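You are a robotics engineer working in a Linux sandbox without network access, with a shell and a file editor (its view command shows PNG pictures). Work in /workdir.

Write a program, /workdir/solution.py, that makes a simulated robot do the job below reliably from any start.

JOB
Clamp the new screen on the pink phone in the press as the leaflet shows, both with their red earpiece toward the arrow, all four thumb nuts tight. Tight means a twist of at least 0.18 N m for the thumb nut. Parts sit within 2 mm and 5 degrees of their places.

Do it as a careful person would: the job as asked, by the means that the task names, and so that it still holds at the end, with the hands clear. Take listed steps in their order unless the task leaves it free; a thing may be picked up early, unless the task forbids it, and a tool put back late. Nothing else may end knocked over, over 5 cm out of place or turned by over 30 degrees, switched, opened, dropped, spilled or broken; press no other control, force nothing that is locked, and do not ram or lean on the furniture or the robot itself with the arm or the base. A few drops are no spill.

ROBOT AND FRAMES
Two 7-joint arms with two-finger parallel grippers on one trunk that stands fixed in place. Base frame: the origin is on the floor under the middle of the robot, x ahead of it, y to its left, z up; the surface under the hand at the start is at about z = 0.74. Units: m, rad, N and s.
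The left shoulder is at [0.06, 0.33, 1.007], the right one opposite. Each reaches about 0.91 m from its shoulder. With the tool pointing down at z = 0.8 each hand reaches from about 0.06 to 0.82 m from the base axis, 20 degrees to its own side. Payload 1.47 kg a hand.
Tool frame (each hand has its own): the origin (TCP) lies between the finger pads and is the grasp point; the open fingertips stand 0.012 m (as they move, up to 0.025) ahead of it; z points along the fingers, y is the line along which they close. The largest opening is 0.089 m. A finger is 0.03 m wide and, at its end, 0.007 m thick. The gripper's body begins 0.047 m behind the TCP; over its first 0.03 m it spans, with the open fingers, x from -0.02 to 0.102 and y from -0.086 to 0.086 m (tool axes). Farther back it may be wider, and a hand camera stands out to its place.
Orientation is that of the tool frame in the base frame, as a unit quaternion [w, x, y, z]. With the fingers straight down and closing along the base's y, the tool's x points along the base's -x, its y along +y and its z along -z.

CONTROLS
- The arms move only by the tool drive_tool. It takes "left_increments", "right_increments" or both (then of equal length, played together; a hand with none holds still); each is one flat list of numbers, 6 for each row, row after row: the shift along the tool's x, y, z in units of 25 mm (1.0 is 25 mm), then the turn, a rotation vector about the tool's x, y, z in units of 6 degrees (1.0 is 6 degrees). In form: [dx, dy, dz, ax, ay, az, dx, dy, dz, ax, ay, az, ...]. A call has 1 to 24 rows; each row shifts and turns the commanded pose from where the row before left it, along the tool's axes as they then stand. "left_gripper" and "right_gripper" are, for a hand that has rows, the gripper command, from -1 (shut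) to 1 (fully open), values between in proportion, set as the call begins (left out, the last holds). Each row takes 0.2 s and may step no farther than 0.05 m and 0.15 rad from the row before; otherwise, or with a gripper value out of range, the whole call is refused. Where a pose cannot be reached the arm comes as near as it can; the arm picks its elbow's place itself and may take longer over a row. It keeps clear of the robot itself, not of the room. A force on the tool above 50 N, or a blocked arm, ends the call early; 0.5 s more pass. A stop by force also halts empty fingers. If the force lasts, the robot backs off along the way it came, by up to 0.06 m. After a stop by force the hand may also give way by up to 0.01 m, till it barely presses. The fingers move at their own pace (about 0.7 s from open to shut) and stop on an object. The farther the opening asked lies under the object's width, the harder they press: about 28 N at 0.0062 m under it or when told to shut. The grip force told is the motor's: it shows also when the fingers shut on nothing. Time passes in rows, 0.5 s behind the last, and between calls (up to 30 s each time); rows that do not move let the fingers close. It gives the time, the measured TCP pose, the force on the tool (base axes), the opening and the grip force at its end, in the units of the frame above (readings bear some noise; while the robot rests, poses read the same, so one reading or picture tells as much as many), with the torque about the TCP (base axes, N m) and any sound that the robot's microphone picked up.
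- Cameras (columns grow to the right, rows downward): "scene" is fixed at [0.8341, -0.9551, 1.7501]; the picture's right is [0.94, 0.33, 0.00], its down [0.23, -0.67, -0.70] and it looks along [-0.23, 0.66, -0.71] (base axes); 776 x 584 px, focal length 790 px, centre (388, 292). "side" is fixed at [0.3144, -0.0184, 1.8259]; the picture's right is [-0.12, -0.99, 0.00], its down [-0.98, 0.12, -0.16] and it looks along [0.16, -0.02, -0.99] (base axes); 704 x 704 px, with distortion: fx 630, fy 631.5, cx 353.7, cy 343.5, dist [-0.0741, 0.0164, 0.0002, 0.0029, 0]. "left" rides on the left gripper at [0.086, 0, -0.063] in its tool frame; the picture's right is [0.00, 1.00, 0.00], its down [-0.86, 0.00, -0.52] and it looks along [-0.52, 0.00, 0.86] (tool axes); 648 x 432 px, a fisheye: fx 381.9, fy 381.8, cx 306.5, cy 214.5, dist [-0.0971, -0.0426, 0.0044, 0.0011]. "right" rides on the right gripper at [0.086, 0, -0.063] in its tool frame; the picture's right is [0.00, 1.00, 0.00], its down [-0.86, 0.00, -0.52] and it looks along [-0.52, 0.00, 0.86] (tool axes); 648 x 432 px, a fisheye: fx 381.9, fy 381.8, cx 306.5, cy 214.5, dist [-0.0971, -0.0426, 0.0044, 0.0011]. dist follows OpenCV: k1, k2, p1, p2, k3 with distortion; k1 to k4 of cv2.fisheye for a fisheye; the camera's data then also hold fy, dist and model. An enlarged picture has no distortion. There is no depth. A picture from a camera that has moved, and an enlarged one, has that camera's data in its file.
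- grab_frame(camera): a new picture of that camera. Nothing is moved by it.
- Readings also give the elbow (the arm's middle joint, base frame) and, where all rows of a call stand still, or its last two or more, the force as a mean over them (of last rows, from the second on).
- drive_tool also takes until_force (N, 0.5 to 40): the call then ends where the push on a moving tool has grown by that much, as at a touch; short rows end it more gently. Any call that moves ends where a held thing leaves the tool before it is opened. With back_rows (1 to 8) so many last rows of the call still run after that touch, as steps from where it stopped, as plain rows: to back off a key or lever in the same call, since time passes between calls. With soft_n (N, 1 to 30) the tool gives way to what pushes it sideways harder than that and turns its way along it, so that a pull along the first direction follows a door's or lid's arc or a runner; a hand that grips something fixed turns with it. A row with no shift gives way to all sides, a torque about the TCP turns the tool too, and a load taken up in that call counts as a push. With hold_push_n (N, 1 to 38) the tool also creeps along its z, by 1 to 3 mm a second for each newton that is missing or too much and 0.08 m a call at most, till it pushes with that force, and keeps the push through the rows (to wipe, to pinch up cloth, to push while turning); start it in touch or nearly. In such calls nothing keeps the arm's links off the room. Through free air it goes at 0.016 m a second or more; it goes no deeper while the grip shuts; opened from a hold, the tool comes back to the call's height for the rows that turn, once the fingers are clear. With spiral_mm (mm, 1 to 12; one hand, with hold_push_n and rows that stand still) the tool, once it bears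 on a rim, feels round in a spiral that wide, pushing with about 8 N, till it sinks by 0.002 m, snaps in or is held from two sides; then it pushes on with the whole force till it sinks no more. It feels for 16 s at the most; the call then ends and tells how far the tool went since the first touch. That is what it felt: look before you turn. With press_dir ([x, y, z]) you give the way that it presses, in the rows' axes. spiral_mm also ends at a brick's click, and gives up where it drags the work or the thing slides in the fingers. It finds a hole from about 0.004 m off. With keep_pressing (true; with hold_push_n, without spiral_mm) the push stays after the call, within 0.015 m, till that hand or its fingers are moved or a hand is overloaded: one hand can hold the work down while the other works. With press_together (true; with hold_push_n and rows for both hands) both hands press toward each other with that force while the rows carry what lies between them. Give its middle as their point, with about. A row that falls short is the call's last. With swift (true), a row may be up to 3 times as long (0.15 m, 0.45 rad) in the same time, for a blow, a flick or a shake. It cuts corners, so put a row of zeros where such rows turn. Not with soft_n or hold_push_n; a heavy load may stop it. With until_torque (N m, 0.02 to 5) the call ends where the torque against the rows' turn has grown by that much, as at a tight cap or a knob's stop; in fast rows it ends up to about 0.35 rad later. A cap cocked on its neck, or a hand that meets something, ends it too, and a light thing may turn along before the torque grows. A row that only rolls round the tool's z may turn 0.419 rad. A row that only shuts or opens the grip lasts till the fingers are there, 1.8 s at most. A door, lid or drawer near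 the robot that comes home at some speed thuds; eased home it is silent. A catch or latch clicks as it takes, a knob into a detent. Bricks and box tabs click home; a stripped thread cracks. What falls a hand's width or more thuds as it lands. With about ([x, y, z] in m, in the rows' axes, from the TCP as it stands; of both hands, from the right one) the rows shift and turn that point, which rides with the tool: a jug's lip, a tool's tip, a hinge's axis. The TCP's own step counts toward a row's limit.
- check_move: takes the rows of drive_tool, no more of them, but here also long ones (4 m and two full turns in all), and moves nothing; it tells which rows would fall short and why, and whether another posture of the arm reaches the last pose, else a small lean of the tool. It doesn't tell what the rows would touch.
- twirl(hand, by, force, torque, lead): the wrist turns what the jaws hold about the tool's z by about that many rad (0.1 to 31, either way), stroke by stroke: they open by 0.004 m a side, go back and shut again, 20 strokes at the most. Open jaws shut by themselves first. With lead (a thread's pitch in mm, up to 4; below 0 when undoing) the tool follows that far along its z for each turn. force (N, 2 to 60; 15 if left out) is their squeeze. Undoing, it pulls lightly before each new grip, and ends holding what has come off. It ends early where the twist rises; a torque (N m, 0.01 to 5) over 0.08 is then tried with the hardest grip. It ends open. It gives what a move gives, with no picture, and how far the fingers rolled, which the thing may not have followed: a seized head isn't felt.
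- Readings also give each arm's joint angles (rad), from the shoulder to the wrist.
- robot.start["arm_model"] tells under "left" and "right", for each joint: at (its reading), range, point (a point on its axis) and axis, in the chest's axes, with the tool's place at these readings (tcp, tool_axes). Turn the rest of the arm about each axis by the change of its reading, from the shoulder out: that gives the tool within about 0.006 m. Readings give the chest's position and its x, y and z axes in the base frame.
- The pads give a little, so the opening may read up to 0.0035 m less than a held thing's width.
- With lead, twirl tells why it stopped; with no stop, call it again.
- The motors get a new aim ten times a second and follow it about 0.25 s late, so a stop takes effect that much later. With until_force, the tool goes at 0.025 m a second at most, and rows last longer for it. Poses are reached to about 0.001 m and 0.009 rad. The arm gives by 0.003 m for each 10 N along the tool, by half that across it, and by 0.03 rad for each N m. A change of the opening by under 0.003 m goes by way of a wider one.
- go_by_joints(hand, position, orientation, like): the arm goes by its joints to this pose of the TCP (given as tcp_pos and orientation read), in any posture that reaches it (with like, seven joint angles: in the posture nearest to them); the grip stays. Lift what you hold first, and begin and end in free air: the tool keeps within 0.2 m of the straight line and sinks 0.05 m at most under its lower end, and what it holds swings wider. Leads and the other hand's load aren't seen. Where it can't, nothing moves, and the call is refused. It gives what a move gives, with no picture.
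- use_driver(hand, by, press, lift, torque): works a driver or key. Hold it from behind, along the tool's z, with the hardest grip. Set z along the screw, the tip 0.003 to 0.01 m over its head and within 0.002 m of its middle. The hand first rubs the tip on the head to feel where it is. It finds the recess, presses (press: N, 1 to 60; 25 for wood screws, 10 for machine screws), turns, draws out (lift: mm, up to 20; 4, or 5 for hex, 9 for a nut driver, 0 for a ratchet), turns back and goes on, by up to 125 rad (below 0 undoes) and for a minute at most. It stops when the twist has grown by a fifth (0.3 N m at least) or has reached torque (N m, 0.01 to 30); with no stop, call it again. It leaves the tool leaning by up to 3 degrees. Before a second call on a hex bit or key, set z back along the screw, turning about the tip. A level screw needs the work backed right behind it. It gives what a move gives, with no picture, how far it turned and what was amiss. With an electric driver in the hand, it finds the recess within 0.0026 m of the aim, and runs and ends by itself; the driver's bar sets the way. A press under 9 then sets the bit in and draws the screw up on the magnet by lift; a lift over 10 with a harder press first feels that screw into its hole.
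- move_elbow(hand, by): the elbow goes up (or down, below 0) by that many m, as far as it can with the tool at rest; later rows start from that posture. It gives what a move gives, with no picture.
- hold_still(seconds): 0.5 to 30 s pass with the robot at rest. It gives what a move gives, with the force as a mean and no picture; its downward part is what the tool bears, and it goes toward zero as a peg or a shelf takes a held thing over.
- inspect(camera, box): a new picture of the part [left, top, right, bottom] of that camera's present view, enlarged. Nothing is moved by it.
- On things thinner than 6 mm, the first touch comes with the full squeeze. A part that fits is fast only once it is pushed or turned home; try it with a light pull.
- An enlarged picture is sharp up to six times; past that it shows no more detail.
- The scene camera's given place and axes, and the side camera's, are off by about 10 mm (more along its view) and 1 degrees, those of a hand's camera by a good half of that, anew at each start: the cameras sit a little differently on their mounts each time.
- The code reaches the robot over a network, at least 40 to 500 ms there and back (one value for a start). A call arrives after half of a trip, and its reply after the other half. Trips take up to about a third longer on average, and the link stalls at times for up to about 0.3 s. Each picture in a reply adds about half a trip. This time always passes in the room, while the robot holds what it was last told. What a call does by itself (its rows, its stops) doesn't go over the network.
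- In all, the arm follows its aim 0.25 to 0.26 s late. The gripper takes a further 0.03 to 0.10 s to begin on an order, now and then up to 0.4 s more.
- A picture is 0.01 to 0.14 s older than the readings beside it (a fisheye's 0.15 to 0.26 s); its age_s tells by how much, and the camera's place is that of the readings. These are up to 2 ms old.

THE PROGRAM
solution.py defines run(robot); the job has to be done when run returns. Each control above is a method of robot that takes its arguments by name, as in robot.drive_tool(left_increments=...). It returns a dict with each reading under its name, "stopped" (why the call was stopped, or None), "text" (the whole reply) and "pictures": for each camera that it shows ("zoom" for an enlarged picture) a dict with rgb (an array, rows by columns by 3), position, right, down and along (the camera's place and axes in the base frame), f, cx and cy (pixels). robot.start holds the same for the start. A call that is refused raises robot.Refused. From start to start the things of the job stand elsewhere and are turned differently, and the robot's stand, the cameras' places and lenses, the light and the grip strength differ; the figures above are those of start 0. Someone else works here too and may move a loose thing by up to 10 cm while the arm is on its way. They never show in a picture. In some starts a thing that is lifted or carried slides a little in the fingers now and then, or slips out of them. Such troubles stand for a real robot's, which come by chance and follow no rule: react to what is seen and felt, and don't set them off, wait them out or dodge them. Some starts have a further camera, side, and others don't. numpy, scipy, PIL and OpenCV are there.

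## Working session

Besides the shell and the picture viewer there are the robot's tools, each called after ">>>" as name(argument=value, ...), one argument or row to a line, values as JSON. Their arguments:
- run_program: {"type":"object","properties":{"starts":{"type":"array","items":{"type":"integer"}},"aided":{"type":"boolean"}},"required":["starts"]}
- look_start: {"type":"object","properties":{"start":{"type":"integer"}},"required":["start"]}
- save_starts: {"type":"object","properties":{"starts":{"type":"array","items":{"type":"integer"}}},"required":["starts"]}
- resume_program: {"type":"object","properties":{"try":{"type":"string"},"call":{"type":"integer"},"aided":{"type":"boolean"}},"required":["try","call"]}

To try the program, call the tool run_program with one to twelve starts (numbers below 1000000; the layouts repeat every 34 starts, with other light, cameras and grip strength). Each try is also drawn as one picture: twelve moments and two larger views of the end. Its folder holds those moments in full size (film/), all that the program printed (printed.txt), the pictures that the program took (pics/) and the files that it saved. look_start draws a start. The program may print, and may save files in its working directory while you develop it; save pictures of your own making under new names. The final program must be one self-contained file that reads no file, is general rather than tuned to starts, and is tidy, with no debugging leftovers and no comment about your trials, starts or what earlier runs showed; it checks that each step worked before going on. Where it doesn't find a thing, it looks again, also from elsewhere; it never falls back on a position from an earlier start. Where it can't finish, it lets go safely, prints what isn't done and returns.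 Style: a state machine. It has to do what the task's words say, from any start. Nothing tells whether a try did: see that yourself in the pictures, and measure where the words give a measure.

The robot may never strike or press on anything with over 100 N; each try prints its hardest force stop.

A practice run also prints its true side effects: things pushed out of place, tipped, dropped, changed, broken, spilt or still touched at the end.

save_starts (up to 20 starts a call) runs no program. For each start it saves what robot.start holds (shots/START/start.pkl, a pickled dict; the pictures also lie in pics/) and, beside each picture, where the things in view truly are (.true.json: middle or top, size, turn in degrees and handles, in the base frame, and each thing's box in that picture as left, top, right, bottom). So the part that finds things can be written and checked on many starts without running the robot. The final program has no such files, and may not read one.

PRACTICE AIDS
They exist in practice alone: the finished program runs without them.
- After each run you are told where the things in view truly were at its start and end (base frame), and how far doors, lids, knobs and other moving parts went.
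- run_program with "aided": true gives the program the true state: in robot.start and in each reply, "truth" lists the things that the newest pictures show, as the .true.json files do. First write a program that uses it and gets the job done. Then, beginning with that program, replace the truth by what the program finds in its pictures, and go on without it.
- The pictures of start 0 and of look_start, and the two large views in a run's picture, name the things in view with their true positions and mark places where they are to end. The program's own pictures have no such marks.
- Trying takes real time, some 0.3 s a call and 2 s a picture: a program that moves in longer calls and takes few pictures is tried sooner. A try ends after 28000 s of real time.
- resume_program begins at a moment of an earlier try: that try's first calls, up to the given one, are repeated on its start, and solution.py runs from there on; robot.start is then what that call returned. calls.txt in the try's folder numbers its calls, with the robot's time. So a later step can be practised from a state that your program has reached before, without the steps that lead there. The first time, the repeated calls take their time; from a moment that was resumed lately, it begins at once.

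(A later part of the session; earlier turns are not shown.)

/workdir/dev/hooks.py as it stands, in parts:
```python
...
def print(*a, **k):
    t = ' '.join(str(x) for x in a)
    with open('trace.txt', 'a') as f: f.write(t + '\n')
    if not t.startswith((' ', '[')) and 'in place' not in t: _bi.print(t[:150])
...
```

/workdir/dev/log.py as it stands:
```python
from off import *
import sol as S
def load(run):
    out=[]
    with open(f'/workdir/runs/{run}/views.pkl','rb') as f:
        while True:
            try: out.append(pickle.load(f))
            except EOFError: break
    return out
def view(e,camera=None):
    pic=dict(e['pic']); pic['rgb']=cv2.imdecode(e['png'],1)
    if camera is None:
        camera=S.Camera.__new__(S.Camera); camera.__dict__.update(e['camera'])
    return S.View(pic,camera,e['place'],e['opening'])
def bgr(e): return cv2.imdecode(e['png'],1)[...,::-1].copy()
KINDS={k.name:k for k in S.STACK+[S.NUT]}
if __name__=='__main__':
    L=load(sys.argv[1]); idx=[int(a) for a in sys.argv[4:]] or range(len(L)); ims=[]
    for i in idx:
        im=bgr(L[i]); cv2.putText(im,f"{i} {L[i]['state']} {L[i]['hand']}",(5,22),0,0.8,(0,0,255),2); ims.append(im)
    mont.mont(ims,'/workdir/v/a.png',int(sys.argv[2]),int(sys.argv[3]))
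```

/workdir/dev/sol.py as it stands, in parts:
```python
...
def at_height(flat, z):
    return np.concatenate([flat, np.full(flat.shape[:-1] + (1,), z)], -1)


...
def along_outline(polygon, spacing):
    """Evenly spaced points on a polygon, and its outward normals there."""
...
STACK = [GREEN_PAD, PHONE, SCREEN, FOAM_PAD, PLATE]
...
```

>>> run_program(
  starts=[34,36,43,44,47,49,69,73,74,77,81,83],
  aided=true,
)

```text
start 34: the program ran to its end; ended at 1674 s after 625 calls; force stops 0; side effects: none; picture: runs/020_start34/film.png
truly, at the start (base frame, m): green silicone pad middle [0.545, 0.295, 0.755], turned -82.0 degrees; open pink phone middle [0.636, 0.311, 0.757], turned -76.0 degrees; new screen middle [0.455, 0.28, 0.754], turned -82.0 degrees; yellow foam pad middle [0.515, -0.185, 0.757], turned -88.0 degrees; pressure plate middle [0.639, -0.378, 0.761], turned -162.0 degrees; thumb nut middle [0.373, -0.244, 0.747], turned 63.0 degrees; thumb nut middle [0.424, 0.089, 0.747], turned 87.0 degrees; thumb nut middle [0.848, -0.223, 0.747], turned -32.0 degrees; thumb nut middle [0.441, 0.036, 0.747], turned -156.0 degrees; square parts board middle [0.6, -0.225, 0.746], turned -90.0 degrees; long parts board middle [0.545, 0.295, 0.746], turned -80.0 degrees
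truly, at the end (base frame, m): green silicone pad middle [0.58, 0.045, 0.754], turned -90.0 degrees; open pink phone middle [0.58, 0.045, 0.761], turned -90.0 degrees; new screen middle [0.58, 0.045, 0.766], turned -90.0 degrees; yellow foam pad middle [0.58, 0.045, 0.772], turned -90.0 degrees; pressure plate middle [0.58, 0.044, 0.793], turned -90.0 degrees; thumb nut middle [0.536, 0.097, 0.791], turned 118.0 degrees; thumb nut middle [0.624, -0.007, 0.791], turned -114.0 degrees; thumb nut middle [0.536, -0.007, 0.791], turned -148.0 degrees; thumb nut middle [0.624, 0.097, 0.791], turned -132.0 degrees; fingerprint reader middle [0.626, 0.678, 0.755], turned -92.0 degrees; selfie camera middle [0.688, 0.678, 0.756], turned -91.0 degrees; narrow parts board middle [0.595, 0.74, 0.746], turned -90.0 degrees; long parts board middle [0.545, 0.295, 0.746], turned -80.0 degrees; square parts board middle [0.6, -0.225, 0.746], turned -90.0 degrees
SEAT: the thumb nut has left the fingers
GRASP: the thumb nut has left the fingers
thumb nut 1 holds 0.32 N m
thumb nut 2 holds 0.30 N m
thumb nut 3 holds 0.41 N m
thumb nut 4 holds 0.37 N m
the screen is clamped
real 1909s calls 625

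start 36: the program ran to its end; ended at 1544 s after 554 calls; force stops 0; side effects: none; picture: runs/020_start36/film.png
truly, at the start (base frame, m): green silicone pad middle [0.569, 0.324, 0.755], turned -62.0 degrees; open pink phone middle [0.649, 0.37, 0.757], turned -56.0 degrees; new screen middle [0.489, 0.278, 0.754], turned -62.0 degrees; yellow foam pad middle [0.565, -0.135, 0.757], turned -88.0 degrees; pressure plate middle [0.8, -0.198, 0.764], turned -172.0 degrees; thumb nut middle [0.808, -0.373, 0.747], turned -144.0 degrees; thumb nut middle [0.565, -0.239, 0.753], turned -172.0 degrees; thumb nut middle [0.436, -0.116, 0.747], turned 72.0 degrees; thumb nut middle [0.448, -0.284, 0.747], turned 36.0 degrees; long parts board middle [0.569, 0.324, 0.746], turned -60.0 degrees
truly, at the end (base frame, m): green silicone pad middle [0.63, 0.095, 0.754], turned -90.0 degrees; open pink phone middle [0.63, 0.095, 0.761], turned -90.0 degrees; new screen middle [0.631, 0.095, 0.766], turned -90.0 degrees; yellow foam pad middle [0.63, 0.095, 0.772], turned -90.0 degrees; pressure plate middle [0.63, 0.095, 0.793], turned -90.0 degrees; thumb nut middle [0.674, 0.043, 0.791], turned -71.0 degrees; thumb nut middle [0.586, 0.147, 0.791], turned 164.0 degrees; thumb nut middle [0.674, 0.147, 0.791], turned 116.0 degrees; thumb nut middle [0.586, 0.043, 0.791], turned 87.0 degrees; long parts board middle [0.569, 0.324, 0.746], turned -60.0 degrees; headphone jack middle [0.552, 0.728, 0.756], turned -91.0 degrees; earpiece middle [0.614, 0.728, 0.756], turned -91.0 degrees; fingerprint reader middle [0.676, 0.728, 0.755], turned -92.0 degrees; selfie camera middle [0.738, 0.728, 0.756], turned -91.0 degrees; narrow parts board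 middle [0.645, 0.79, 0.746], turned -90.0 degrees; square parts board middle [0.65, -0.175, 0.746], turned -90.0 degrees
GRASP: the thumb nut has been moved
SEAT: the thumb nut has left the fingers
APPROACH: the thumb nut is no longer there
thumb nut 1 holds 0.39 N m
thumb nut 2 holds 0.34 N m
thumb nut 3 holds 0.34 N m
thumb nut 4 holds 0.35 N m
the screen is clamped
real 1868s calls 554

start 43: the program ran to its end; ended at 1798 s after 641 calls; force stops 0; side effects: none; picture: runs/020_start43/film.png
truly, at the start (base frame, m): green silicone pad middle [0.589, 0.37, 0.755], turned -89.0 degrees; open pink phone middle [0.681, 0.374, 0.757], turned -84.0 degrees; new screen middle [0.497, 0.366, 0.754], turned -89.0 degrees; yellow foam pad middle [0.565, -0.085, 0.757], turned -88.0 degrees; pressure plate middle [0.65, -0.298, 0.76], turned 10.0 degrees; thumb nut middle [0.413, -0.242, 0.747], turned 143.0 degrees; thumb nut middle [0.765, 0.112, 0.747], turned -173.0 degrees; thumb nut middle [0.858, -0.223, 0.747], turned 25.0 degrees; thumb nut middle [0.449, -0.087, 0.747], turned -156.0 degrees; long parts board middle [0.589, 0.37, 0.746], turned -88.0 degrees; square parts board middle [0.65, -0.125, 0.746], turned -90.0 degrees
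truly, at the end (base frame, m): green silicone pad middle [0.63, 0.145, 0.754], turned 90.0 degrees; open pink phone middle [0.63, 0.145, 0.761], turned -90.0 degrees; yellow foam pad middle [0.63, 0.145, 0.772], turned -90.0 degrees; pressure plate middle [0.629, 0.144, 0.793], turned 90.0 degrees; thumb nut middle [0.586, 0.093, 0.791], turned 85.0 degrees; thumb nut middle [0.586, 0.197, 0.791], turned 122.0 degrees; thumb nut middle [0.674, 0.197, 0.791], turned 83.0 degrees; thumb nut middle [0.674, 0.093, 0.791], turned -85.0 degrees; long parts board middle [0.589, 0.37, 0.746], turned -88.0 degrees; narrow parts board middle [0.645, 0.84, 0.746], turned -90.0 degrees
SEAT: the thumb nut has left the fingers
GRASP: the fingers met something beside the thumb nut
APPROACH: the thumb nut is no longer there
thumb nut 1 holds 0.40 N m
thumb nut 2 holds 0.36 N m
thumb nut 3 holds 0.38 N m
thumb nut 4 holds 0.33 N m
the screen is clamped
real 2031s calls 641

start 44: the program ran to its end; ended at 1553 s after 529 calls; force stops 0; side effects: none; picture: runs/020_start44/film.png
truly, at the start (base frame, m): green silicone pad middle [0.551, 0.354, 0.755], turned -93.0 degrees; open pink phone middle [0.643, 0.352, 0.757], turned -87.0 degrees; new screen middle [0.459, 0.356, 0.754], turned -93.0 degrees; yellow foam pad middle [0.498, -0.136, 0.757], turned -85.0 degrees; pressure plate middle [0.616, -0.055, 0.766], turned -5.0 degrees; thumb nut middle [0.527, -0.252, 0.753], turned 145.0 degrees; thumb nut middle [0.41, 0.134, 0.747], turned -106.0 degrees; thumb nut middle [0.689, 0.119, 0.747], turned -28.0 degrees; thumb nut middle [0.779, -0.097, 0.747], turned 82.0 degrees; long parts board middle [0.551, 0.354, 0.746], turned -91.0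 degrees; square parts board middle [0.585, -0.171, 0.746], turned -87.0 degrees
truly, at the end (base frame, m): green silicone pad middle [0.58, 0.145, 0.754], turned 90.0 degrees; open pink phone middle [0.58, 0.144, 0.761], turned -90.0 degrees; new screen middle [0.58, 0.145, 0.766], turned -90.0 degrees; yellow foam pad middle [0.58, 0.145, 0.772], turned -90.0 degrees; pressure plate middle [0.58, 0.145, 0.793], turned 90.0 degrees; thumb nut middle [0.536, 0.093, 0.791], turned -145.0 degrees; thumb nut middle [0.536, 0.197, 0.791], turned -89.0 degrees; thumb nut middle [0.624, 0.197, 0.791], turned -5.0 degrees; thumb nut middle [0.624, 0.093, 0.791], turned 114.0 degrees; long parts board middle [0.551, 0.354, 0.746], turned -91.0 degrees; earpiece middle [0.564, 0.778, 0.756], turned -91.0 degrees; headphone jack middle [0.502, 0.778, 0.756], turned -91.0 degrees; fingerprint reader middle [0.626, 0.778, 0.755], turned -92.0 degrees; selfie camera middle [0.688, 0.778, 0.756], turned -91.0 degrees; narrow parts board middle [0.595, 0.84, 0.746], turned -90.0 degrees; square parts board middle [0.585, -0.171, 0.746], turned -87.0 degrees
thumb nut 1 holds 0.34 N m
thumb nut 2 holds 0.31 N m
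thumb nut 3 holds 0.32 N m
thumb nut 4 holds 0.36 N m
the screen is clamped
real 1785s calls 529

start 47: the program ran to its end; ended at 1435 s after 580 calls; force stops 0; side effects: none; picture: runs/020_start47/film.png
truly, at the start (base frame, m): green silicone pad middle [0.551, 0.281, 0.755], turned -68.0 degrees; open pink phone middle [0.635, 0.317, 0.757], turned -63.0 degrees; new screen middle [0.466, 0.244, 0.754], turned -68.0 degrees; yellow foam pad middle [0.557, -0.116, 0.757], turned -89.0 degrees; pressure plate middle [0.719, -0.036, 0.769], turned 155.0 degrees; thumb nut middle [0.653, -0.336, 0.747], turned 172.0 degrees; thumb nut middle [0.684, -0.27, 0.753], turned 130.0 degrees; thumb nut middle [0.838, -0.265, 0.747], turned -140.0 degrees; thumb nut middle [0.558, -0.334, 0.747], turned 21.0 degrees; long parts board middle [0.551, 0.281, 0.746], turned -67.0 degrees
truly, at the end (base frame, m): green silicone pad middle [0.63, 0.095, 0.754], turned -90.0 degrees; open pink phone middle [0.63, 0.095, 0.761], turned -90.0 degrees; new screen middle [0.63, 0.095, 0.766], turned -90.0 degrees; yellow foam pad middle [0.631, 0.095, 0.772], turned -90.0 degrees; pressure plate middle [0.63, 0.095, 0.793], turned 90.0 degrees; thumb nut middle [0.674, 0.043, 0.791], turned 149.0 degrees; thumb nut middle [0.586, 0.147, 0.791], turned -152.0 degrees; thumb nut middle [0.674, 0.147, 0.791], turned -68.0 degrees; thumb nut middle [0.586, 0.043, 0.791], turned 88.0 degrees; headphone jack middle [0.552, 0.728, 0.756], turned -91.0 degrees; earpiece middle [0.614, 0.728, 0.756], turned -91.0 degrees; fingerprint reader middle [0.676, 0.728, 0.755], turned -92.0 degrees; long parts board middle [0.551, 0.281, 0.746], turned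 -67.0 degrees; selfie camera middle [0.738, 0.728, 0.756], turned -91.0 degrees; narrow parts board middle [0.645, 0.79, 0.746], turned -90.0 degrees; square parts board middle [0.642, -0.158, 0.746], turned -91.0 degrees
GRASP: the thumb nut has been moved
thumb nut 1 holds 0.31 N m
thumb nut 2 holds 0.31 N m
thumb nut 3 holds 0.32 N m
thumb nut 4 holds 0.29 N m
the screen is clamped
real 1792s calls 580

start 49: the program ran to its end; ended at 1449 s after 557 calls; force stops 0; side effects: none; picture: runs/020_start49/film.png
truly, at the start (base frame, m): green silicone pad middle [0.534, 0.275, 0.755], turned -87.0 degrees; open pink phone middle [0.625, 0.281, 0.757], turned -82.0 degrees; new screen middle [0.442, 0.268, 0.754], turned -87.0 degrees; yellow foam pad middle [0.536, -0.154, 0.757], turned -86.0 degrees; pressure plate middle [0.668, -0.111, 0.77], turned 65.0 degrees; thumb nut middle [0.641, -0.36, 0.747], turned -115.0 degrees; thumb nut middle [0.446, -0.087, 0.747], turned -171.0 degrees; thumb nut middle [0.711, -0.311, 0.753], turned 40.0 degrees; thumb nut middle [0.453, -0.37, 0.747], turned 44.0 degrees; long parts board middle [0.534, 0.275, 0.746], turned -86.0 degrees; square parts board middle [0.623, -0.191, 0.746], turned -88.0 degrees
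truly, at the end (base frame, m): green silicone pad middle [0.58, 0.045, 0.754], turned -90.0 degrees; open pink phone middle [0.58, 0.045, 0.761], turned -90.0 degrees; new screen middle [0.58, 0.045, 0.766], turned -90.0 degrees; yellow foam pad middle [0.58, 0.045, 0.772], turned -90.0 degrees; pressure plate middle [0.58, 0.045, 0.793], turned 90.0 degrees; thumb nut middle [0.624, 0.097, 0.791], turned -68.0 degrees; thumb nut middle [0.536, -0.007, 0.791], turned -105.0 degrees; thumb nut middle [0.536, 0.097, 0.791], turned 124.0 degrees; thumb nut middle [0.624, -0.007, 0.791], turned 131.0 degrees; earpiece middle [0.564, 0.678, 0.756], turned -91.0 degrees; fingerprint reader middle [0.626, 0.678, 0.755], turned -92.0 degrees; selfie camera middle [0.688, 0.678, 0.756], turned -91.0 degrees; narrow parts board middle [0.595, 0.74, 0.746], turned -90.0 degrees; long parts board middle [0.534, 0.275, 0.746], turned -86.0 degrees; square parts board middle [0.623, -0.191, 0.746], turned -88.0 degrees
thumb nut 1 holds 0.28 N m
thumb nut 2 holds 0.34 N m
thumb nut 3 holds 0.37 N m
thumb nut 4 holds 0.33 N m
the screen is clamped
real 1755s calls 557

start 69: the program ran to its end; ended at 1403 s after 542 calls; force stops 0; side effects: none; picture: runs/020_start69/film.png
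truly, at the start (base frame, m): green silicone pad middle [0.532, 0.27, 0.755], turned -91.0 degrees; open pink phone middle [0.624, 0.271, 0.757], turned -85.0 degrees; new screen middle [0.44, 0.269, 0.754], turned -91.0 degrees; yellow foam pad middle [0.515, -0.185, 0.757], turned -88.0 degrees; pressure plate middle [0.77, -0.262, 0.761], turned 21.0 degrees; thumb nut middle [0.501, 0.078, 0.747], turned 136.0 degrees; thumb nut middle [0.717, -0.093, 0.75], turned 61.0 degrees; thumb nut middle [0.552, -0.389, 0.747], turned 164.0 degrees; thumb nut middle [0.395, -0.053, 0.747], turned -86.0 degrees; long parts board middle [0.532, 0.27, 0.746], turned -89.0 degrees; square parts board middle [0.6, -0.225, 0.746], turned -90.0 degrees; leaflet middle [0.852, 0.075, 0.873], turned -91.0 degrees
truly, at the end (base frame, m): green silicone pad middle [0.58, 0.045, 0.754], turned -90.0 degrees; open pink phone middle [0.58, 0.045, 0.761], turned -90.0 degrees; new screen middle [0.58, 0.045, 0.766], turned -90.0 degrees; yellow foam pad middle [0.58, 0.045, 0.772], turned -90.0 degrees; pressure plate middle [0.581, 0.045, 0.793], turned 90.0 degrees; thumb nut middle [0.536, 0.097, 0.791], turned 39.0 degrees; thumb nut middle [0.624, 0.097, 0.791], turned 80.0 degrees; thumb nut middle [0.624, -0.007, 0.791], turned -98.0 degrees; thumb nut middle [0.536, -0.007, 0.791], turned -26.0 degrees; earpiece middle [0.564, 0.678, 0.756], turned -91.0 degrees; headphone jack middle [0.502, 0.678, 0.756], turned -91.0 degrees; fingerprint reader middle [0.626, 0.678, 0.755], turned -92.0 degrees; selfie camera middle [0.688, 0.678, 0.756], turned -91.0 degrees; narrow parts board middle [0.595, 0.74, 0.746], turned -90.0 degrees; long parts board middle [0.532, 0.27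, 0.746], turned -89.0 degrees; square parts board middle [0.6, -0.225, 0.746], turned -90.0 degrees
thumb nut 1 holds 0.29 N m
thumb nut 2 holds 0.29 N m
thumb nut 3 holds 0.31 N m
thumb nut 4 holds 0.34 N m
the screen is clamped
real 1703s calls 542

start 73: the program ran to its end; ended at 1593 s after 544 calls; force stops 0; side effects: none; picture: runs/020_start73/film.png
truly, at the start (base frame, m): green silicone pad middle [0.476, 0.392, 0.755], turned -105.0 degrees; open pink phone middle [0.566, 0.37, 0.757], turned -100.0 degrees; new screen middle [0.387, 0.414, 0.754], turned -105.0 degrees; yellow foam pad middle [0.515, -0.075, 0.757], turned -87.0 degrees; pressure plate middle [0.655, -0.02, 0.77], turned -102.0 degrees; thumb nut middle [0.553, -0.292, 0.747], turned 67.0 degrees; thumb nut middle [0.62, -0.304, 0.747], turned -69.0 degrees; thumb nut middle [0.359, 0.035, 0.747], turned -155.0 degrees; thumb nut middle [0.779, -0.114, 0.747], turned -167.0 degrees; long parts board middle [0.476, 0.392, 0.746], turned -104.0 degrees; square parts board middle [0.601, -0.114, 0.746], turned -89.0 degrees; leaflet middle [0.861, 0.204, 0.873], turned -94.0 degrees
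truly, at the end (base frame, m): green silicone pad middle [0.58, 0.145, 0.754], turned 90.0 degrees; open pink phone middle [0.58, 0.145, 0.761], turned -90.0 degrees; new screen middle [0.58, 0.145, 0.766], turned -90.0 degrees; yellow foam pad middle [0.58, 0.145, 0.772], turned -90.0 degrees; pressure plate middle [0.58, 0.145, 0.793], turned -90.0 degrees; thumb nut middle [0.624, 0.093, 0.791], turned 147.0 degrees; thumb nut middle [0.536, 0.197, 0.791], turned -3.0 degrees; thumb nut middle [0.536, 0.093, 0.791], turned -142.0 degrees; thumb nut middle [0.624, 0.197, 0.791], turned -107.0 degrees; long parts board middle [0.476, 0.392, 0.746], turned -104.0 degrees
thumb nut 1 holds 0.30 N m
thumb nut 2 holds 0.32 N m
thumb nut 3 holds 0.28 N m
thumb nut 4 holds 0.31 N m
the screen is clamped
real 1832s calls 544

start 74: the program ran to its end; ended at 1536 s after 575 calls; force stops 0; side effects: none; picture: runs/020_start74/film.png
truly, at the start (base frame, m): green silicone pad middle [0.64, 0.328, 0.755], turned -88.0 degrees; open pink phone middle [0.732, 0.333, 0.757], turned -83.0 degrees; new screen middle [0.548, 0.323, 0.754], turned -88.0 degrees; yellow foam pad middle [0.627, -0.066, 0.757], turned -90.0 degrees; pressure plate middle [0.523, 0.118, 0.757], turned -104.0 degrees; thumb nut middle [0.63, -0.238, 0.751], turned -155.0 degrees; thumb nut middle [0.769, 0.02, 0.751], turned -140.0 degrees; thumb nut middle [0.483, -0.094, 0.747], turned -126.0 degrees; thumb nut middle [0.696, -0.068, 0.753], turned -178.0 degrees; long parts board middle [0.64, 0.328, 0.746], turned -87.0 degrees
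truly, at the end (base frame, m): green silicone pad middle [0.68, 0.145, 0.754], turned -90.0 degrees; open pink phone middle [0.68, 0.145, 0.761], turned -90.0 degrees; new screen middle [0.68, 0.144, 0.766], turned -90.0 degrees; yellow foam pad middle [0.681, 0.145, 0.772], turned -90.0 degrees; pressure plate middle [0.68, 0.144, 0.793], turned -90.0 degrees; thumb nut middle [0.636, 0.197, 0.791], turned -12.0 degrees; thumb nut middle [0.724, 0.197, 0.791], turned 179.0 degrees; thumb nut middle [0.724, 0.093, 0.791], turned -80.0 degrees; thumb nut middle [0.636, 0.093, 0.791], turned -130.0 degrees; long parts board middle [0.64, 0.328, 0.746], turned -87.0 degrees; headphone jack middle [0.602, 0.778, 0.756], turned -91.0 degrees; earpiece middle [0.664, 0.778, 0.756], turned -91.0 degrees; fingerprint reader middle [0.726, 0.778, 0.755], turned -92.0 degrees; selfie camera middle [0.788, 0.778, 0.756], turned -91.0 degrees; narrow parts board middle [0.695, 0.84, 0.746], turned -90.0 degrees
thumb nut 1 holds 0.37 N m
thumb nut 2 holds 0.38 N m
thumb nut 3 holds 0.30 N m
thumb nut 4 holds 0.37 N m
the screen is clamped
real 1946s calls 575

start 77: the program ran to its end; ended at 1563 s after 535 calls; force stops 0; side effects: none; picture: runs/020_start77/film.png
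truly, at the start (base frame, m): green silicone pad middle [0.589, 0.37, 0.755], turned -89.0 degrees; open pink phone middle [0.681, 0.374, 0.757], turned -84.0 degrees; new screen middle [0.497, 0.366, 0.754], turned -89.0 degrees; yellow foam pad middle [0.565, -0.085, 0.757], turned -88.0 degrees; pressure plate middle [0.65, -0.298, 0.76], turned 10.0 degrees; thumb nut middle [0.412, -0.242, 0.747], turned 143.0 degrees; thumb nut middle [0.765, 0.112, 0.747], turned -173.0 degrees; thumb nut middle [0.858, -0.223, 0.747], turned 25.0 degrees; thumb nut middle [0.449, -0.087, 0.747], turned -156.0 degrees; long parts board middle [0.589, 0.37, 0.746], turned -88.0 degrees; square parts board middle [0.65, -0.125, 0.746], turned -90.0 degrees
truly, at the end (base frame, m): green silicone pad middle [0.631, 0.144, 0.754], turned 90.0 degrees; open pink phone middle [0.63, 0.145, 0.761], turned -90.0 degrees; new screen middle [0.63, 0.145, 0.766], turned -90.0 degrees; yellow foam pad middle [0.63, 0.145, 0.772], turned -90.0 degrees; pressure plate middle [0.629, 0.145, 0.793], turned 90.0 degrees; thumb nut middle [0.586, 0.093, 0.791], turned -52.0 degrees; thumb nut middle [0.674, 0.197, 0.791], turned -169.0 degrees; thumb nut middle [0.586, 0.197, 0.791], turned 91.0 degrees; thumb nut middle [0.674, 0.093, 0.791], turned -92.0 degrees; long parts board middle [0.589, 0.37, 0.746], turned -88.0 degrees; fingerprint reader middle [0.676, 0.778, 0.755], turned -92.0 degrees; narrow parts board middle [0.645, 0.84, 0.746], turned -90.0 degrees
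APPROACH: the thumb nut is no longer there
thumb nut 1 holds 0.35 N m
thumb nut 2 holds 0.33 N m
thumb nut 3 holds 0.31 N m
thumb nut 4 holds 0.29 N m
the screen is clamped
real 1810s calls 535

start 81: the program ran to its end; ended at 956 s after 384 calls; force stops 0; side effects: none; picture: runs/020_start81/film.png
truly, at the start (base frame, m): green silicone pad middle [0.551, 0.281, 0.755], turned -68.0 degrees; open pink phone middle [0.635, 0.317, 0.757], turned -63.0 degrees; new screen middle [0.466, 0.244, 0.754], turned -68.0 degrees; yellow foam pad middle [0.557, -0.116, 0.757], turned -89.0 degrees; pressure plate middle [0.719, -0.036, 0.769], turned 155.0 degrees; thumb nut middle [0.653, -0.336, 0.747], turned 172.0 degrees; thumb nut middle [0.684, -0.27, 0.753], turned 130.0 degrees; thumb nut middle [0.838, -0.265, 0.747], turned -140.0 degrees; thumb nut middle [0.558, -0.334, 0.747], turned 21.0 degrees; long parts board middle [0.551, 0.281, 0.746], turned -67.0 degrees
truly, at the end (base frame, m): green silicone pad middle [0.63, 0.095, 0.754], turned -90.0 degrees; open pink phone middle [0.63, 0.095, 0.761], turned -90.0 degrees; new screen middle [0.617, 0.121, 0.779], turned -85.0 degrees; yellow foam pad middle [0.557, -0.116, 0.757], turned -89.0 degrees; pressure plate middle [0.719, -0.036, 0.769], turned 155.0 degrees; thumb nut middle [0.653, -0.336, 0.747], turned 172.0 degrees; thumb nut middle [0.684, -0.27, 0.753], turned 130.0 degrees; thumb nut middle [0.838, -0.265, 0.747], turned -140.0 degrees; thumb nut middle [0.558, -0.334, 0.747], turned 21.0 degrees; headphone jack middle [0.552, 0.728, 0.756], turned -91.0 degrees; earpiece middle [0.614, 0.728, 0.756], turned -91.0 degrees; fingerprint reader middle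 [0.676, 0.728, 0.755], turned -92.0 degrees; long parts board middle [0.551, 0.281, 0.746], turned -67.0 degrees; selfie camera middle [0.738, 0.728, 0.756], turned -91.0 degrees; narrow parts board middle [0.645, 0.79, 0.746], turned -90.0 degrees; square parts board middle [0.642, -0.158, 0.746], turned -91.0 degrees
SEAT: the new screen has left the fingers
APPROACH: the new screen lies where no grasp fits
APPROACH: the new screen lies where no grasp fits
APPROACH: the new screen is no longer there
APPROACH: the new screen lies where no grasp fits
APPROACH: the new screen lies where no grasp fits
APPROACH: the new screen lies where no grasp fits
APPROACH: the new screen lies where no grasp fits
APPROACH: the new screen lies where no grasp fits
APPROACH: the new screen lies where no grasp fits
APPROACH: the new screen lies where no grasp fits
APPROACH: the new screen lies where no grasp fits
APPROACH: the new screen lies where no grasp fits
APPROACH: the new screen lies where no grasp fits
APPROACH: the new screen lies where no grasp fits
APPROACH: the new screen is no longer there
FIND: the new screen is nowhere in sight
APPROACH: the new screen lies where no grasp fits
APPROACH: the new screen lies where no grasp fits
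APPROACH: the new screen lies where no grasp fits
APPROACH: the new screen lies where no grasp fits
not done: new screen, yellow foam pad, pressure plate, 4 tight thumb nuts
real 1711s calls 384

start 83: the program ran to its end; ended at 1663 s after 561 calls; force stops 0; side effects: none; picture: runs/020_start83/film.png
truly, at the start (base frame, m): green silicone pad middle [0.534, 0.275, 0.755], turned -87.0 degrees; open pink phone middle [0.625, 0.282, 0.757], turned -82.0 degrees; new screen middle [0.442, 0.268, 0.754], turned -87.0 degrees; yellow foam pad middle [0.536, -0.154, 0.757], turned -86.0 degrees; pressure plate middle [0.668, -0.11, 0.77], turned 65.0 degrees; thumb nut middle [0.641, -0.36, 0.747], turned -115.0 degrees; thumb nut middle [0.446, -0.087, 0.747], turned -171.0 degrees; thumb nut middle [0.711, -0.311, 0.753], turned 40.0 degrees; thumb nut middle [0.453, -0.37, 0.747], turned 44.0 degrees; long parts board middle [0.534, 0.275, 0.746], turned -86.0 degrees; square parts board middle [0.623, -0.191, 0.746], turned -88.0 degrees
truly, at the end (base frame, m): green silicone pad middle [0.58, 0.045, 0.754], turned -90.0 degrees; open pink phone middle [0.58, 0.045, 0.761], turned -90.0 degrees; new screen middle [0.58, 0.045, 0.766], turned -90.0 degrees; yellow foam pad middle [0.58, 0.045, 0.772], turned -90.0 degrees; pressure plate middle [0.58, 0.045, 0.793], turned 90.0 degrees; thumb nut middle [0.536, 0.097, 0.791], turned -81.0 degrees; thumb nut middle [0.624, -0.007, 0.791], turned -134.0 degrees; thumb nut middle [0.624, 0.097, 0.791], turned 93.0 degrees; thumb nut middle [0.536, -0.007, 0.791], turned 119.0 degrees; earpiece middle [0.564, 0.678, 0.756], turned -91.0 degrees; headphone jack middle [0.502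, 0.678, 0.756], turned -91.0 degrees; fingerprint reader middle [0.626, 0.678, 0.755], turned -92.0 degrees; selfie camera middle [0.688, 0.678, 0.756], turned -91.0 degrees; narrow parts board middle [0.595, 0.74, 0.746], turned -90.0 degrees; long parts board middle [0.534, 0.275, 0.746], turned -86.0 degrees; square parts board middle [0.623, -0.191, 0.746], turned -88.0 degrees
thumb nut 1 holds 0.34 N m
thumb nut 2 holds 0.39 N m
thumb nut 3 holds 0.33 N m
thumb nut 4 holds 0.36 N m
the screen is clamped
real 1917s calls 561
```

```bash
cd /workdir/dev; grep -n "" ../runs/020_start81/trace.txt | sed -n 48,100p | cut -c1-210; python3 - <<'EOF'
from log import *
L=load('020_start81'); print([(e['n'],e['state'][:4],e['hand'][0],'w' if e['pic'].get('model')=='fisheye' else 'z') for e in L[36:60]])
print([t for t in L[-1]['truth'] if 'screen' in t['name']])
EOF
```

```text
48:   miss [ 0.02 -0.27  0.01] y-0.2 t0.1
49:[c123 270s/194s] NEXT_PART pink phone left
50:[c123 270s/194s] FIND new screen left
51:   found [465.34 243.92 752.28] y111.4 t1.8
52:[c123 273s/194s] APPROACH new screen left
53:   measure #37 [466.14 244.22 752.8 ] y111.9 t0.1 share 0.58 3s err [0.14 0.21 0.3 ] truth y-68.0 t0 
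54:   grasp left [466.12 244.19 773.19] y-68.1 t179.9 lean -0 hold [-0.   0.  18.9] lean -0 stretch 0.339
55:[c128 288s/202s] GRASP new screen left
56:   settle 1 calls [ 0.04 -0.52 -0.09] [-1.97  1.31  1.65] 
57:   settle 2 calls [ 0.08 -0.43 -0.49] [ 1.88 -3.71  1.65] 
58:   tool [466.  244.8 798.9] y-68.0 t179.8 w 0.0578 j [0.452, 0.124, -0.241, 2.447, 0.061, 0.572, -1.026]
59:[c136 304s/216s] CARRY new screen left
60:   measure #39 [465.86 244.52 778.88] y111.9 t1.0 share 0.77 1s err [-0.12 -0.47 -0.62] truth y-68.0 t1 hold [ 0.11  0.2  18.32] lean 0
61:[c138 308s/217s] SEAT new screen left
62:      call 139 drive_tool {} ['stopped in row 10 (left hand): the held thing left the tool; the commanded pose is now the measured one'] [0.6161, 0.1062, 0.8286] F [0.5, -0.9, -0.2] T [0.05, 0.01, 0.01] w 0.
63:SEAT: the new screen has left the fingers
64:[c139 313s/220s] RECOVER new screen left
65:[c143 317s/224s] FIND new screen left
66:   found [616.96 121.51 776.4 ] y94.6 t24.4
67:[c143 324s/224s] APPROACH new screen left
68:   measure #42 [616.62 121.52 777.38] y94.8 t25.8 share 0.82 2s err [ 0.27  0.57 -0.27] truth y-85.0 t26 
69:APPROACH: the new screen lies where no grasp fits
70:[c148 351s/240s] RECOVER new screen left
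71:[c150 354s/242s] FIND new screen left
72:   found [616.78 121.79 776.99] y94.8 t24.9
73:[c150 366s/242s] APPROACH new screen left
74:   measure #45 [616.44 121.21 777.18] y94.8 t25.8 share 0.81 1s err [ 0.09  0.26 -0.47] truth y-85.0 t26 
75:APPROACH: the new screen lies where no grasp fits
76:[c155 389s/255s] RECOVER new screen left
77:[c158 394s/260s] FIND new screen left
78:   found [262.46 341.28 751.84] y69.7 t6.8
79:[c158 435s/260s] APPROACH new screen left
80:   measure #48 [325.48 319.76 823.03] y87.6 t42.5 share 0.51 7s err [-292.53  198.76   45.14] truth y-85.0 t26 
81:APPROACH: the new screen is no longer there
82:[c163 472s/295s] RECOVER new screen left
83:[c167 481s/303s] FIND new screen left
84:   found [613.06  96.68 771.06] y-85.7 t3.5
85:[c179 587s/353s] APPROACH new screen left
86:   measure #55 [616.38 121.3  776.86] y94.9 t26.0 share 0.77 3s err [ 0.03  0.34 -0.79] truth y-85.0 t26 
87:APPROACH: the new screen lies where no grasp fits
88:[c184 604s/363s] RECOVER new screen left
89:[c188 609s/368s] FIND new screen left
90:   found [617.36 122.49 774.62] y94.9 t24.7
91:[c188 618s/368s] APPROACH new screen left
92:   measure #58 [616.25 121.08 777.17] y94.8 t25.7 share 0.81 1s err [-0.1   0.13 -0.48] truth y-85.0 t26 
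93:APPROACH: the new screen lies where no grasp fits
94:[c193 639s/384s] RECOVER new screen left
95:[c195 642s/386s] FIND new screen left
96:   found [616.54 121.38 777.01] y94.6 t24.9
97:[c195 648s/386s] APPROACH new screen left
98:   measure #61 [616.92 121.59 777.31] y94.9 t25.7 share 0.87 1s err [ 0.57  0.64 -0.34] truth y-85.0 t26 
99:APPROACH: the new screen lies where no grasp fits
100:[c201 669s/404s] RECOVER new screen left
[(36, 'appr', 'l', 'w'), (37, 'appr', 'l', 'z'), (38, 'gras', 'l', 'z'), (39, 'carr', 'l', 'z'), (40, 'reco', 'l', 'w'), (41, 'appr', 'l', 'w'), (42, 'appr', 'l', 'z'), (43, 'reco', 'l', 'w'), (44, 'appr', 'l', 'w'), (45, 'appr', 'l', 'z'), (46, 'reco', 'l', 'w'), (47, 'appr', 'l', 'w'), (48, 'appr', 'l', 'z'), (49, 'reco', 'l', 'w'), (50, 'find', 'l', 'w'), (51, 'find', 'l', 'w'), (52, 'find', 'l', 'w'), (53, 'find', 'l', 'w'), (54, 'appr', 'l', 'w'), (55, 'appr', 'l', 'z'), (56, 'reco', 'l', 'w'), (57, 'appr', 'l', 'w'), (58, 'appr', 'l', 'z'), (59, 'reco', 'l', 'w')]
[{'name': 'new screen', 'centre': [0.617, 0.121, 0.779], 'size': [0.118, 0.058, 0.003], 'yaw': -85.0, 'tilt': 26, 'foot_top_z': [0.764, 0.793]}]
```

```bash
cd /workdir/dev; python3 log.py 020_start81 3 620 40 41 42 44 50 55
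```

```text
(no output)
```

View /workdir/v/a.png

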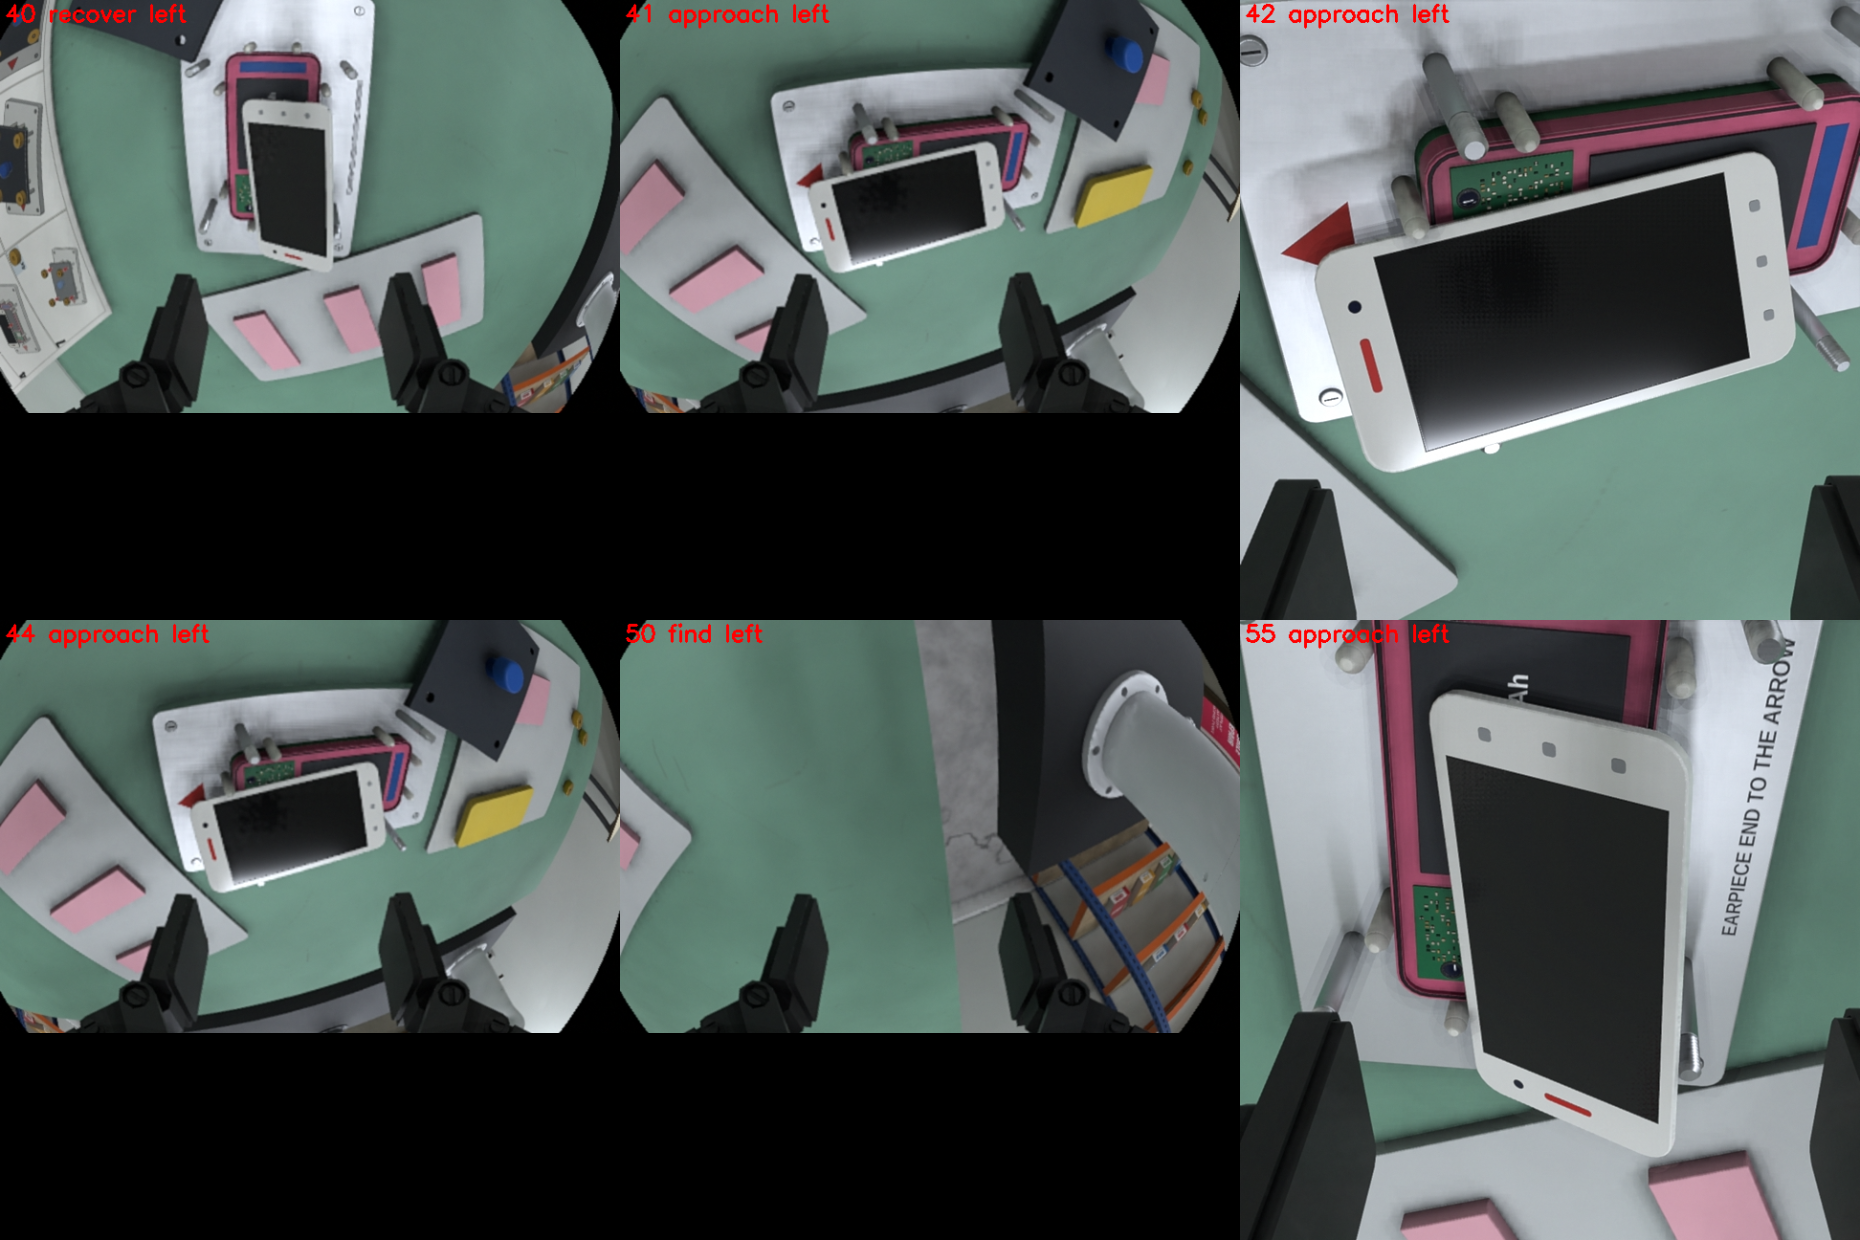

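```bash
cd /workdir/dev; python3 -c "
import importlib
for m in ('mujoco','pybullet','numba','torch','jax'):
    print(m, importlib.util.find_spec(m) is not None)" 2>&1 | tail -6; which gcc cc g++ clang; grep -h -B1 "has left the fingers" ../runs/0{13,18,19,20}_*/trace.txt | grep -v "^--" | sed 's/.*measured one.\]//; s/F \[.*//' | paste - - | cut -c1-130
```

```text
Traceback (most recent call last):
  File "<string>", line 4, in <module>
    print(m, importlib.util.find_spec(m) is not None)
             ^^^^^^^^^^^^^^
AttributeError: module 'importlib' has no attribute 'util'
 [0.631, 0.0938, 0.8089] 	SEAT: the pink phone has left the fingers
 [0.5633, 0.1115, 0.8317] 	SEAT: the thumb nut has left the fingers
 [0.6216, 0.1861, 0.8255] 	SEAT: the new screen has left the fingers
 [0.7115, -0.2426, 0.8331] 	SEAT: the thumb nut has left the fingers
   settle 3 calls [-0.39 -0.55 -0.29] [ 4.02  3.48 -0.12] 	GRASP: the pressure plate has left the fingers
 [0.7301, -0.2352, 0.844] 	SEAT: the thumb nut has left the fingers
 [0.5164, 0.0137, 0.8505] 	SEAT: the thumb nut has left the fingers
 [0.5474, -0.0536, 0.8401] 	SEAT: the thumb nut has left the fingers
 [0.6673, 0.0277, 0.8328] 	SEAT: the thumb nut has left the fingers
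      call 447 drive_tool {} ['heard: thud'] [0.4975, 0.0538, 0.8575] 	SET_ASIDE: the thumb nut has left the fingers
 [0.7642, 0.06, 0.8023] 	GRASP: the thumb nut has left the fingers
 [0.7164, 0.0781, 0.8324] 	SEAT: the thumb nut has left the fingers
 [0.7903, -0.1995, 0.8204] 	GRASP: the pressure plate has left the fingers
 [0.5809, -0.0144, 0.8341] 	SEAT: the thumb nut has left the fingers
[c195 443s/300s] SEAT pressure plate right	SEAT: the pressure plate has left the fingers
   settle 7 calls [-0.07 -0.38  0.67] [-3.79 -2.6   0.98] 	GRASP: the pressure plate has left the fingers
 [0.6123, -0.2161, 0.8298] 	GRASP: the pressure plate has left the fingers
 [0.6831, -0.0183, 0.8373] 	SEAT: the thumb nut has left the fingers
 [0.7318, -0.0388, 0.8354] 	SEAT: the thumb nut has left the fingers
 [0.6359, 0.0797, 0.8541] 	SEAT: the thumb nut has left the fingers
 [0.6961, 0.1074, 0.8546] 	SEAT: the thumb nut has left the fingers
 [0.5149, -0.0125, 0.8557] 	SEAT: the thumb nut has left the fingers
 [0.5651, -0.0896, 0.8156] 	GRASP: the thumb nut has left the fingers
[c354 1010s/746s] SEAT thumb nut left	SEAT: the thumb nut has left the fingers
 [0.5681, 0.2087, 0.8261] 	SEAT: the green silicone pad has left the fingers
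 [0.5736, 0.2215, 0.8262] 	SEAT: the pink phone has left the fingers
 [0.5833, -0.0158, 0.8353] 	SEAT: the thumb nut has left the fingers
 [0.4944, -0.0998, 0.7876] 	GRASP: the thumb nut has left the fingers
 [0.594, 0.0253, 0.8508] 	SEAT: the thumb nut has left the fingers
 [0.5961, 0.3144, 0.826] 	SEAT: the green silicone pad has left the fingers
 [0.6864, 0.382, 0.8009] 	SET_ASIDE: the pink phone has left the fingers
 [0.5972, 0.3256, 0.8255] 	SEAT: the green silicone pad has left the fingers
 [0.6442, -0.087, 0.8537] 	SEAT: the pressure plate has left the fingers
 [0.5278, 0.0386, 0.854] 	SEAT: the thumb nut has left the fingers
 [0.4102, 0.0848, 0.7934] 	GRASP: the thumb nut has left the fingers
 [0.5285, -0.0128, 0.8543] 	SEAT: the thumb nut has left the fingers
[c346 1192s/883s] SEAT thumb nut left	SEAT: the thumb nut has left the fingers
 [0.6161, 0.1062, 0.8286] 	SEAT: the new screen has left the fingerswhich: no gcc in (/usr/local/sbin:/usr/local/bin:/usr/sbin:/usr/bin:/sbin:/bin)
which: no cc in (/usr/local/sbin:/usr/local/bin:/usr/sbin:/usr/bin:/sbin:/bin)
which: no g++ in (/usr/local/sbin:/usr/local/bin:/usr/sbin:/usr/bin:/sbin:/bin)
which: no clang in (/usr/local/sbin:/usr/local/bin:/usr/sbin:/usr/bin:/sbin:/bin)
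```

```bash
cd /workdir/dev; cat > drop.py <<'EOF'
"""Rough rigid-body drops of the flat parts onto the press (press frame, mm-based units)."""
import os; os.environ['OMP_NUM_THREADS']=os.environ['OPENBLAS_NUM_THREADS']='1'
import numpy as np, pickle, sys, sol as S
from scipy.spatial.transform import Rotation as Rot
from multiprocessing import Pool
def box_sdf(p,half,r=0.0):
    q=np.abs(p[...,:2])-(half[:2]-r); qp=np.maximum(q,0); n=np.sqrt((qp**2).sum(-1))
    d2=n+np.minimum(q.max(-1),0)-r
    g2=np.where((n>1e-9)[...,None],qp/np.maximum(n,1e-9)[...,None],(q==q.max(-1,keepdims=True))*1.0)*np.sign(p[...,:2])
    dz=np.abs(p[...,2])-half[2]; a,b=np.maximum(d2,0),np.maximum(dz,0); m=np.hypot(a,b)
    d=m+np.minimum(np.maximum(d2,dz),0); out=m>1e-9
    wa=np.where(out,a/np.maximum(m,1e-9),d2>dz); wb=np.where(out,b/np.maximum(m,1e-9),d2<=dz)
    return d,np.concatenate([g2*wa[...,None],(wb*np.sign(p[...,2]))[...,None]],-1)
def sim(k,N=150,seed=0):
    kind=S.STACK[k]; h=kind.height; stack=0.012+sum(x.height for x in S.STACK[:k]); r=np.random.default_rng(seed+k)
    half=np.array([.059,.029,h/2]); I=np.array([half[1]**2+half[2]**2,half[0]**2+half[2]**2,half[0]**2+half[1]**2])/3
    o=S.along_outline(kind.outline,.012)[0]; P=np.vstack([S.at_height(o,-h/2),S.at_height(o,h/2)])
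    Q=np.array([(x,y,z) for places,top in ((S.PINS,.032),(S.STUDS,.05)) for x,y in places for z in np.arange(top-.003,.012,-.003)])
    t=r.uniform(0,1,N)**1.3; sg=-1 if k==3 else 1
    x=np.c_[sg*t*.13,t*r.normal(0.015,.04,N)+r.normal(0,.006,N),np.full(N,.064+h/2)]
    R=Rot.from_rotvec(np.c_[r.normal(0,.04,N),r.normal(0,.06,N),t*r.normal(0,.2,N)]).as_matrix()
    v=np.c_[-sg*r.uniform(0,.15,N),r.normal(0,.04,N),np.zeros(N)]; w=r.normal(0,1,(N,3)); mu=r.uniform(.4,.9,N)
    dt=2e-4; K=6e4; C=120
    for step in range(3500):
        F=np.tile([0,0,-9.81],(N,1)); T=np.zeros((N,3))
        arm=np.einsum('nij,pj->npi',R,P); W=x[:,None]+arm; cs=[]
        i,j=np.nonzero(W[...,2]<0); cs.append((i,arm[i,j],-W[i,j,2],np.tile([0,0,1.],(len(i),1))))
        for hf,rr in ((np.array([.0995,.0616,.012]),.006),(np.array([.059,.029,stack]),.008)):
            i,j=np.nonzero((np.abs(W)<hf).all(-1)); d,g=box_sdf(W[i,j],hf,rr); m=d<0; cs.append((i[m],arm[i,j][m],-d[m],g[m]))
        A=Q[None]-x[:,None]; Lq=np.einsum('nji,npj->npi',R,A)
        i,j=np.nonzero((np.abs(Lq)<half+.003).all(-1)); d,g=box_sdf(Lq[i,j],half,.008); m=d<.003
        g=-np.einsum('nij,nj->ni',R[i],g); cs.append((i[m],(A[i,j]+g*.003)[m],.003-d[m],g[m]))
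        i,a,pen,n=(np.concatenate(z) for z in zip(*cs)); cnt=np.maximum(np.bincount(i,minlength=N)[i]/3,1)
        u=v[i]+np.cross(w[i],a); un=(u*n).sum(1); ut=u-un[:,None]*n
        fn=np.maximum(K*pen-C*2*un,0)/cnt; s=np.sqrt((ut**2).sum(1))+1e-9
        f=fn[:,None]*n-ut/s[:,None]*np.minimum(mu[i]*fn,900*s/cnt)[:,None]
        np.add.at(F,i,f); np.add.at(T,i,np.cross(a,f))
        v+=dt*F; w+=dt*np.einsum('nij,nj->ni',R,np.einsum('nji,nj->ni',R,T)/I); x+=dt*v
        R=Rot.from_rotvec(w*dt).as_matrix()@R
    out=np.tile(np.eye(4),(N,1,1)); out[:,:3,:3]=R; out[:,:3,3]=x-R[:,:,2]*h/2
    return out,np.sqrt((v**2).sum(1))
if __name__=='__main__':
    with Pool(2) as p: D=p.map(sim,range(4))
    pickle.dump([d[0] for d in D],open('drops.pkl','wb'))
    for k,(T,v) in enumerate(D):
        tilt=np.degrees(np.arccos(np.clip(T[:,2,2],-1,1))); roll=np.degrees(np.abs(np.arcsin(T[:,2,1])))
        print(S.STACK[k].name,'speed',np.percentile(v*1000,[50,90]).round(1),'tilt',np.histogram(tilt,[0,3,10,20,30,45,63,100,181])[0],'roll',np.histogram(roll,[0,3,10,20,30,45,63,91])[0],'seated',(np.linalg.norm(T[:,:2,3],axis=1)<.002).sum())
EOF
time python3 drop.py
```

```text
green silicone pad speed [0.7 2.7] tilt [13  9 50 48 26  3  1  0] roll [56 38 16 25 11  4  0] seated 6
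pink phone speed [0.8 2.7] tilt [12 19 54 38 24  3  0  0] roll [49 39 33 15 11  3  0] seated 3
new screen speed [0.7 2.5] tilt [11 66 18 36 19  0  0  0] roll [69 43 12 24  2  0  0] seated 1
yellow foam pad speed [0.7 4.5] tilt [33 35 15 45 18  2  2  0] roll [67 38 14 26  1  3  1] seated 0
real	0m33.198s
user	1m0.268s
sys	0m0.130s
```

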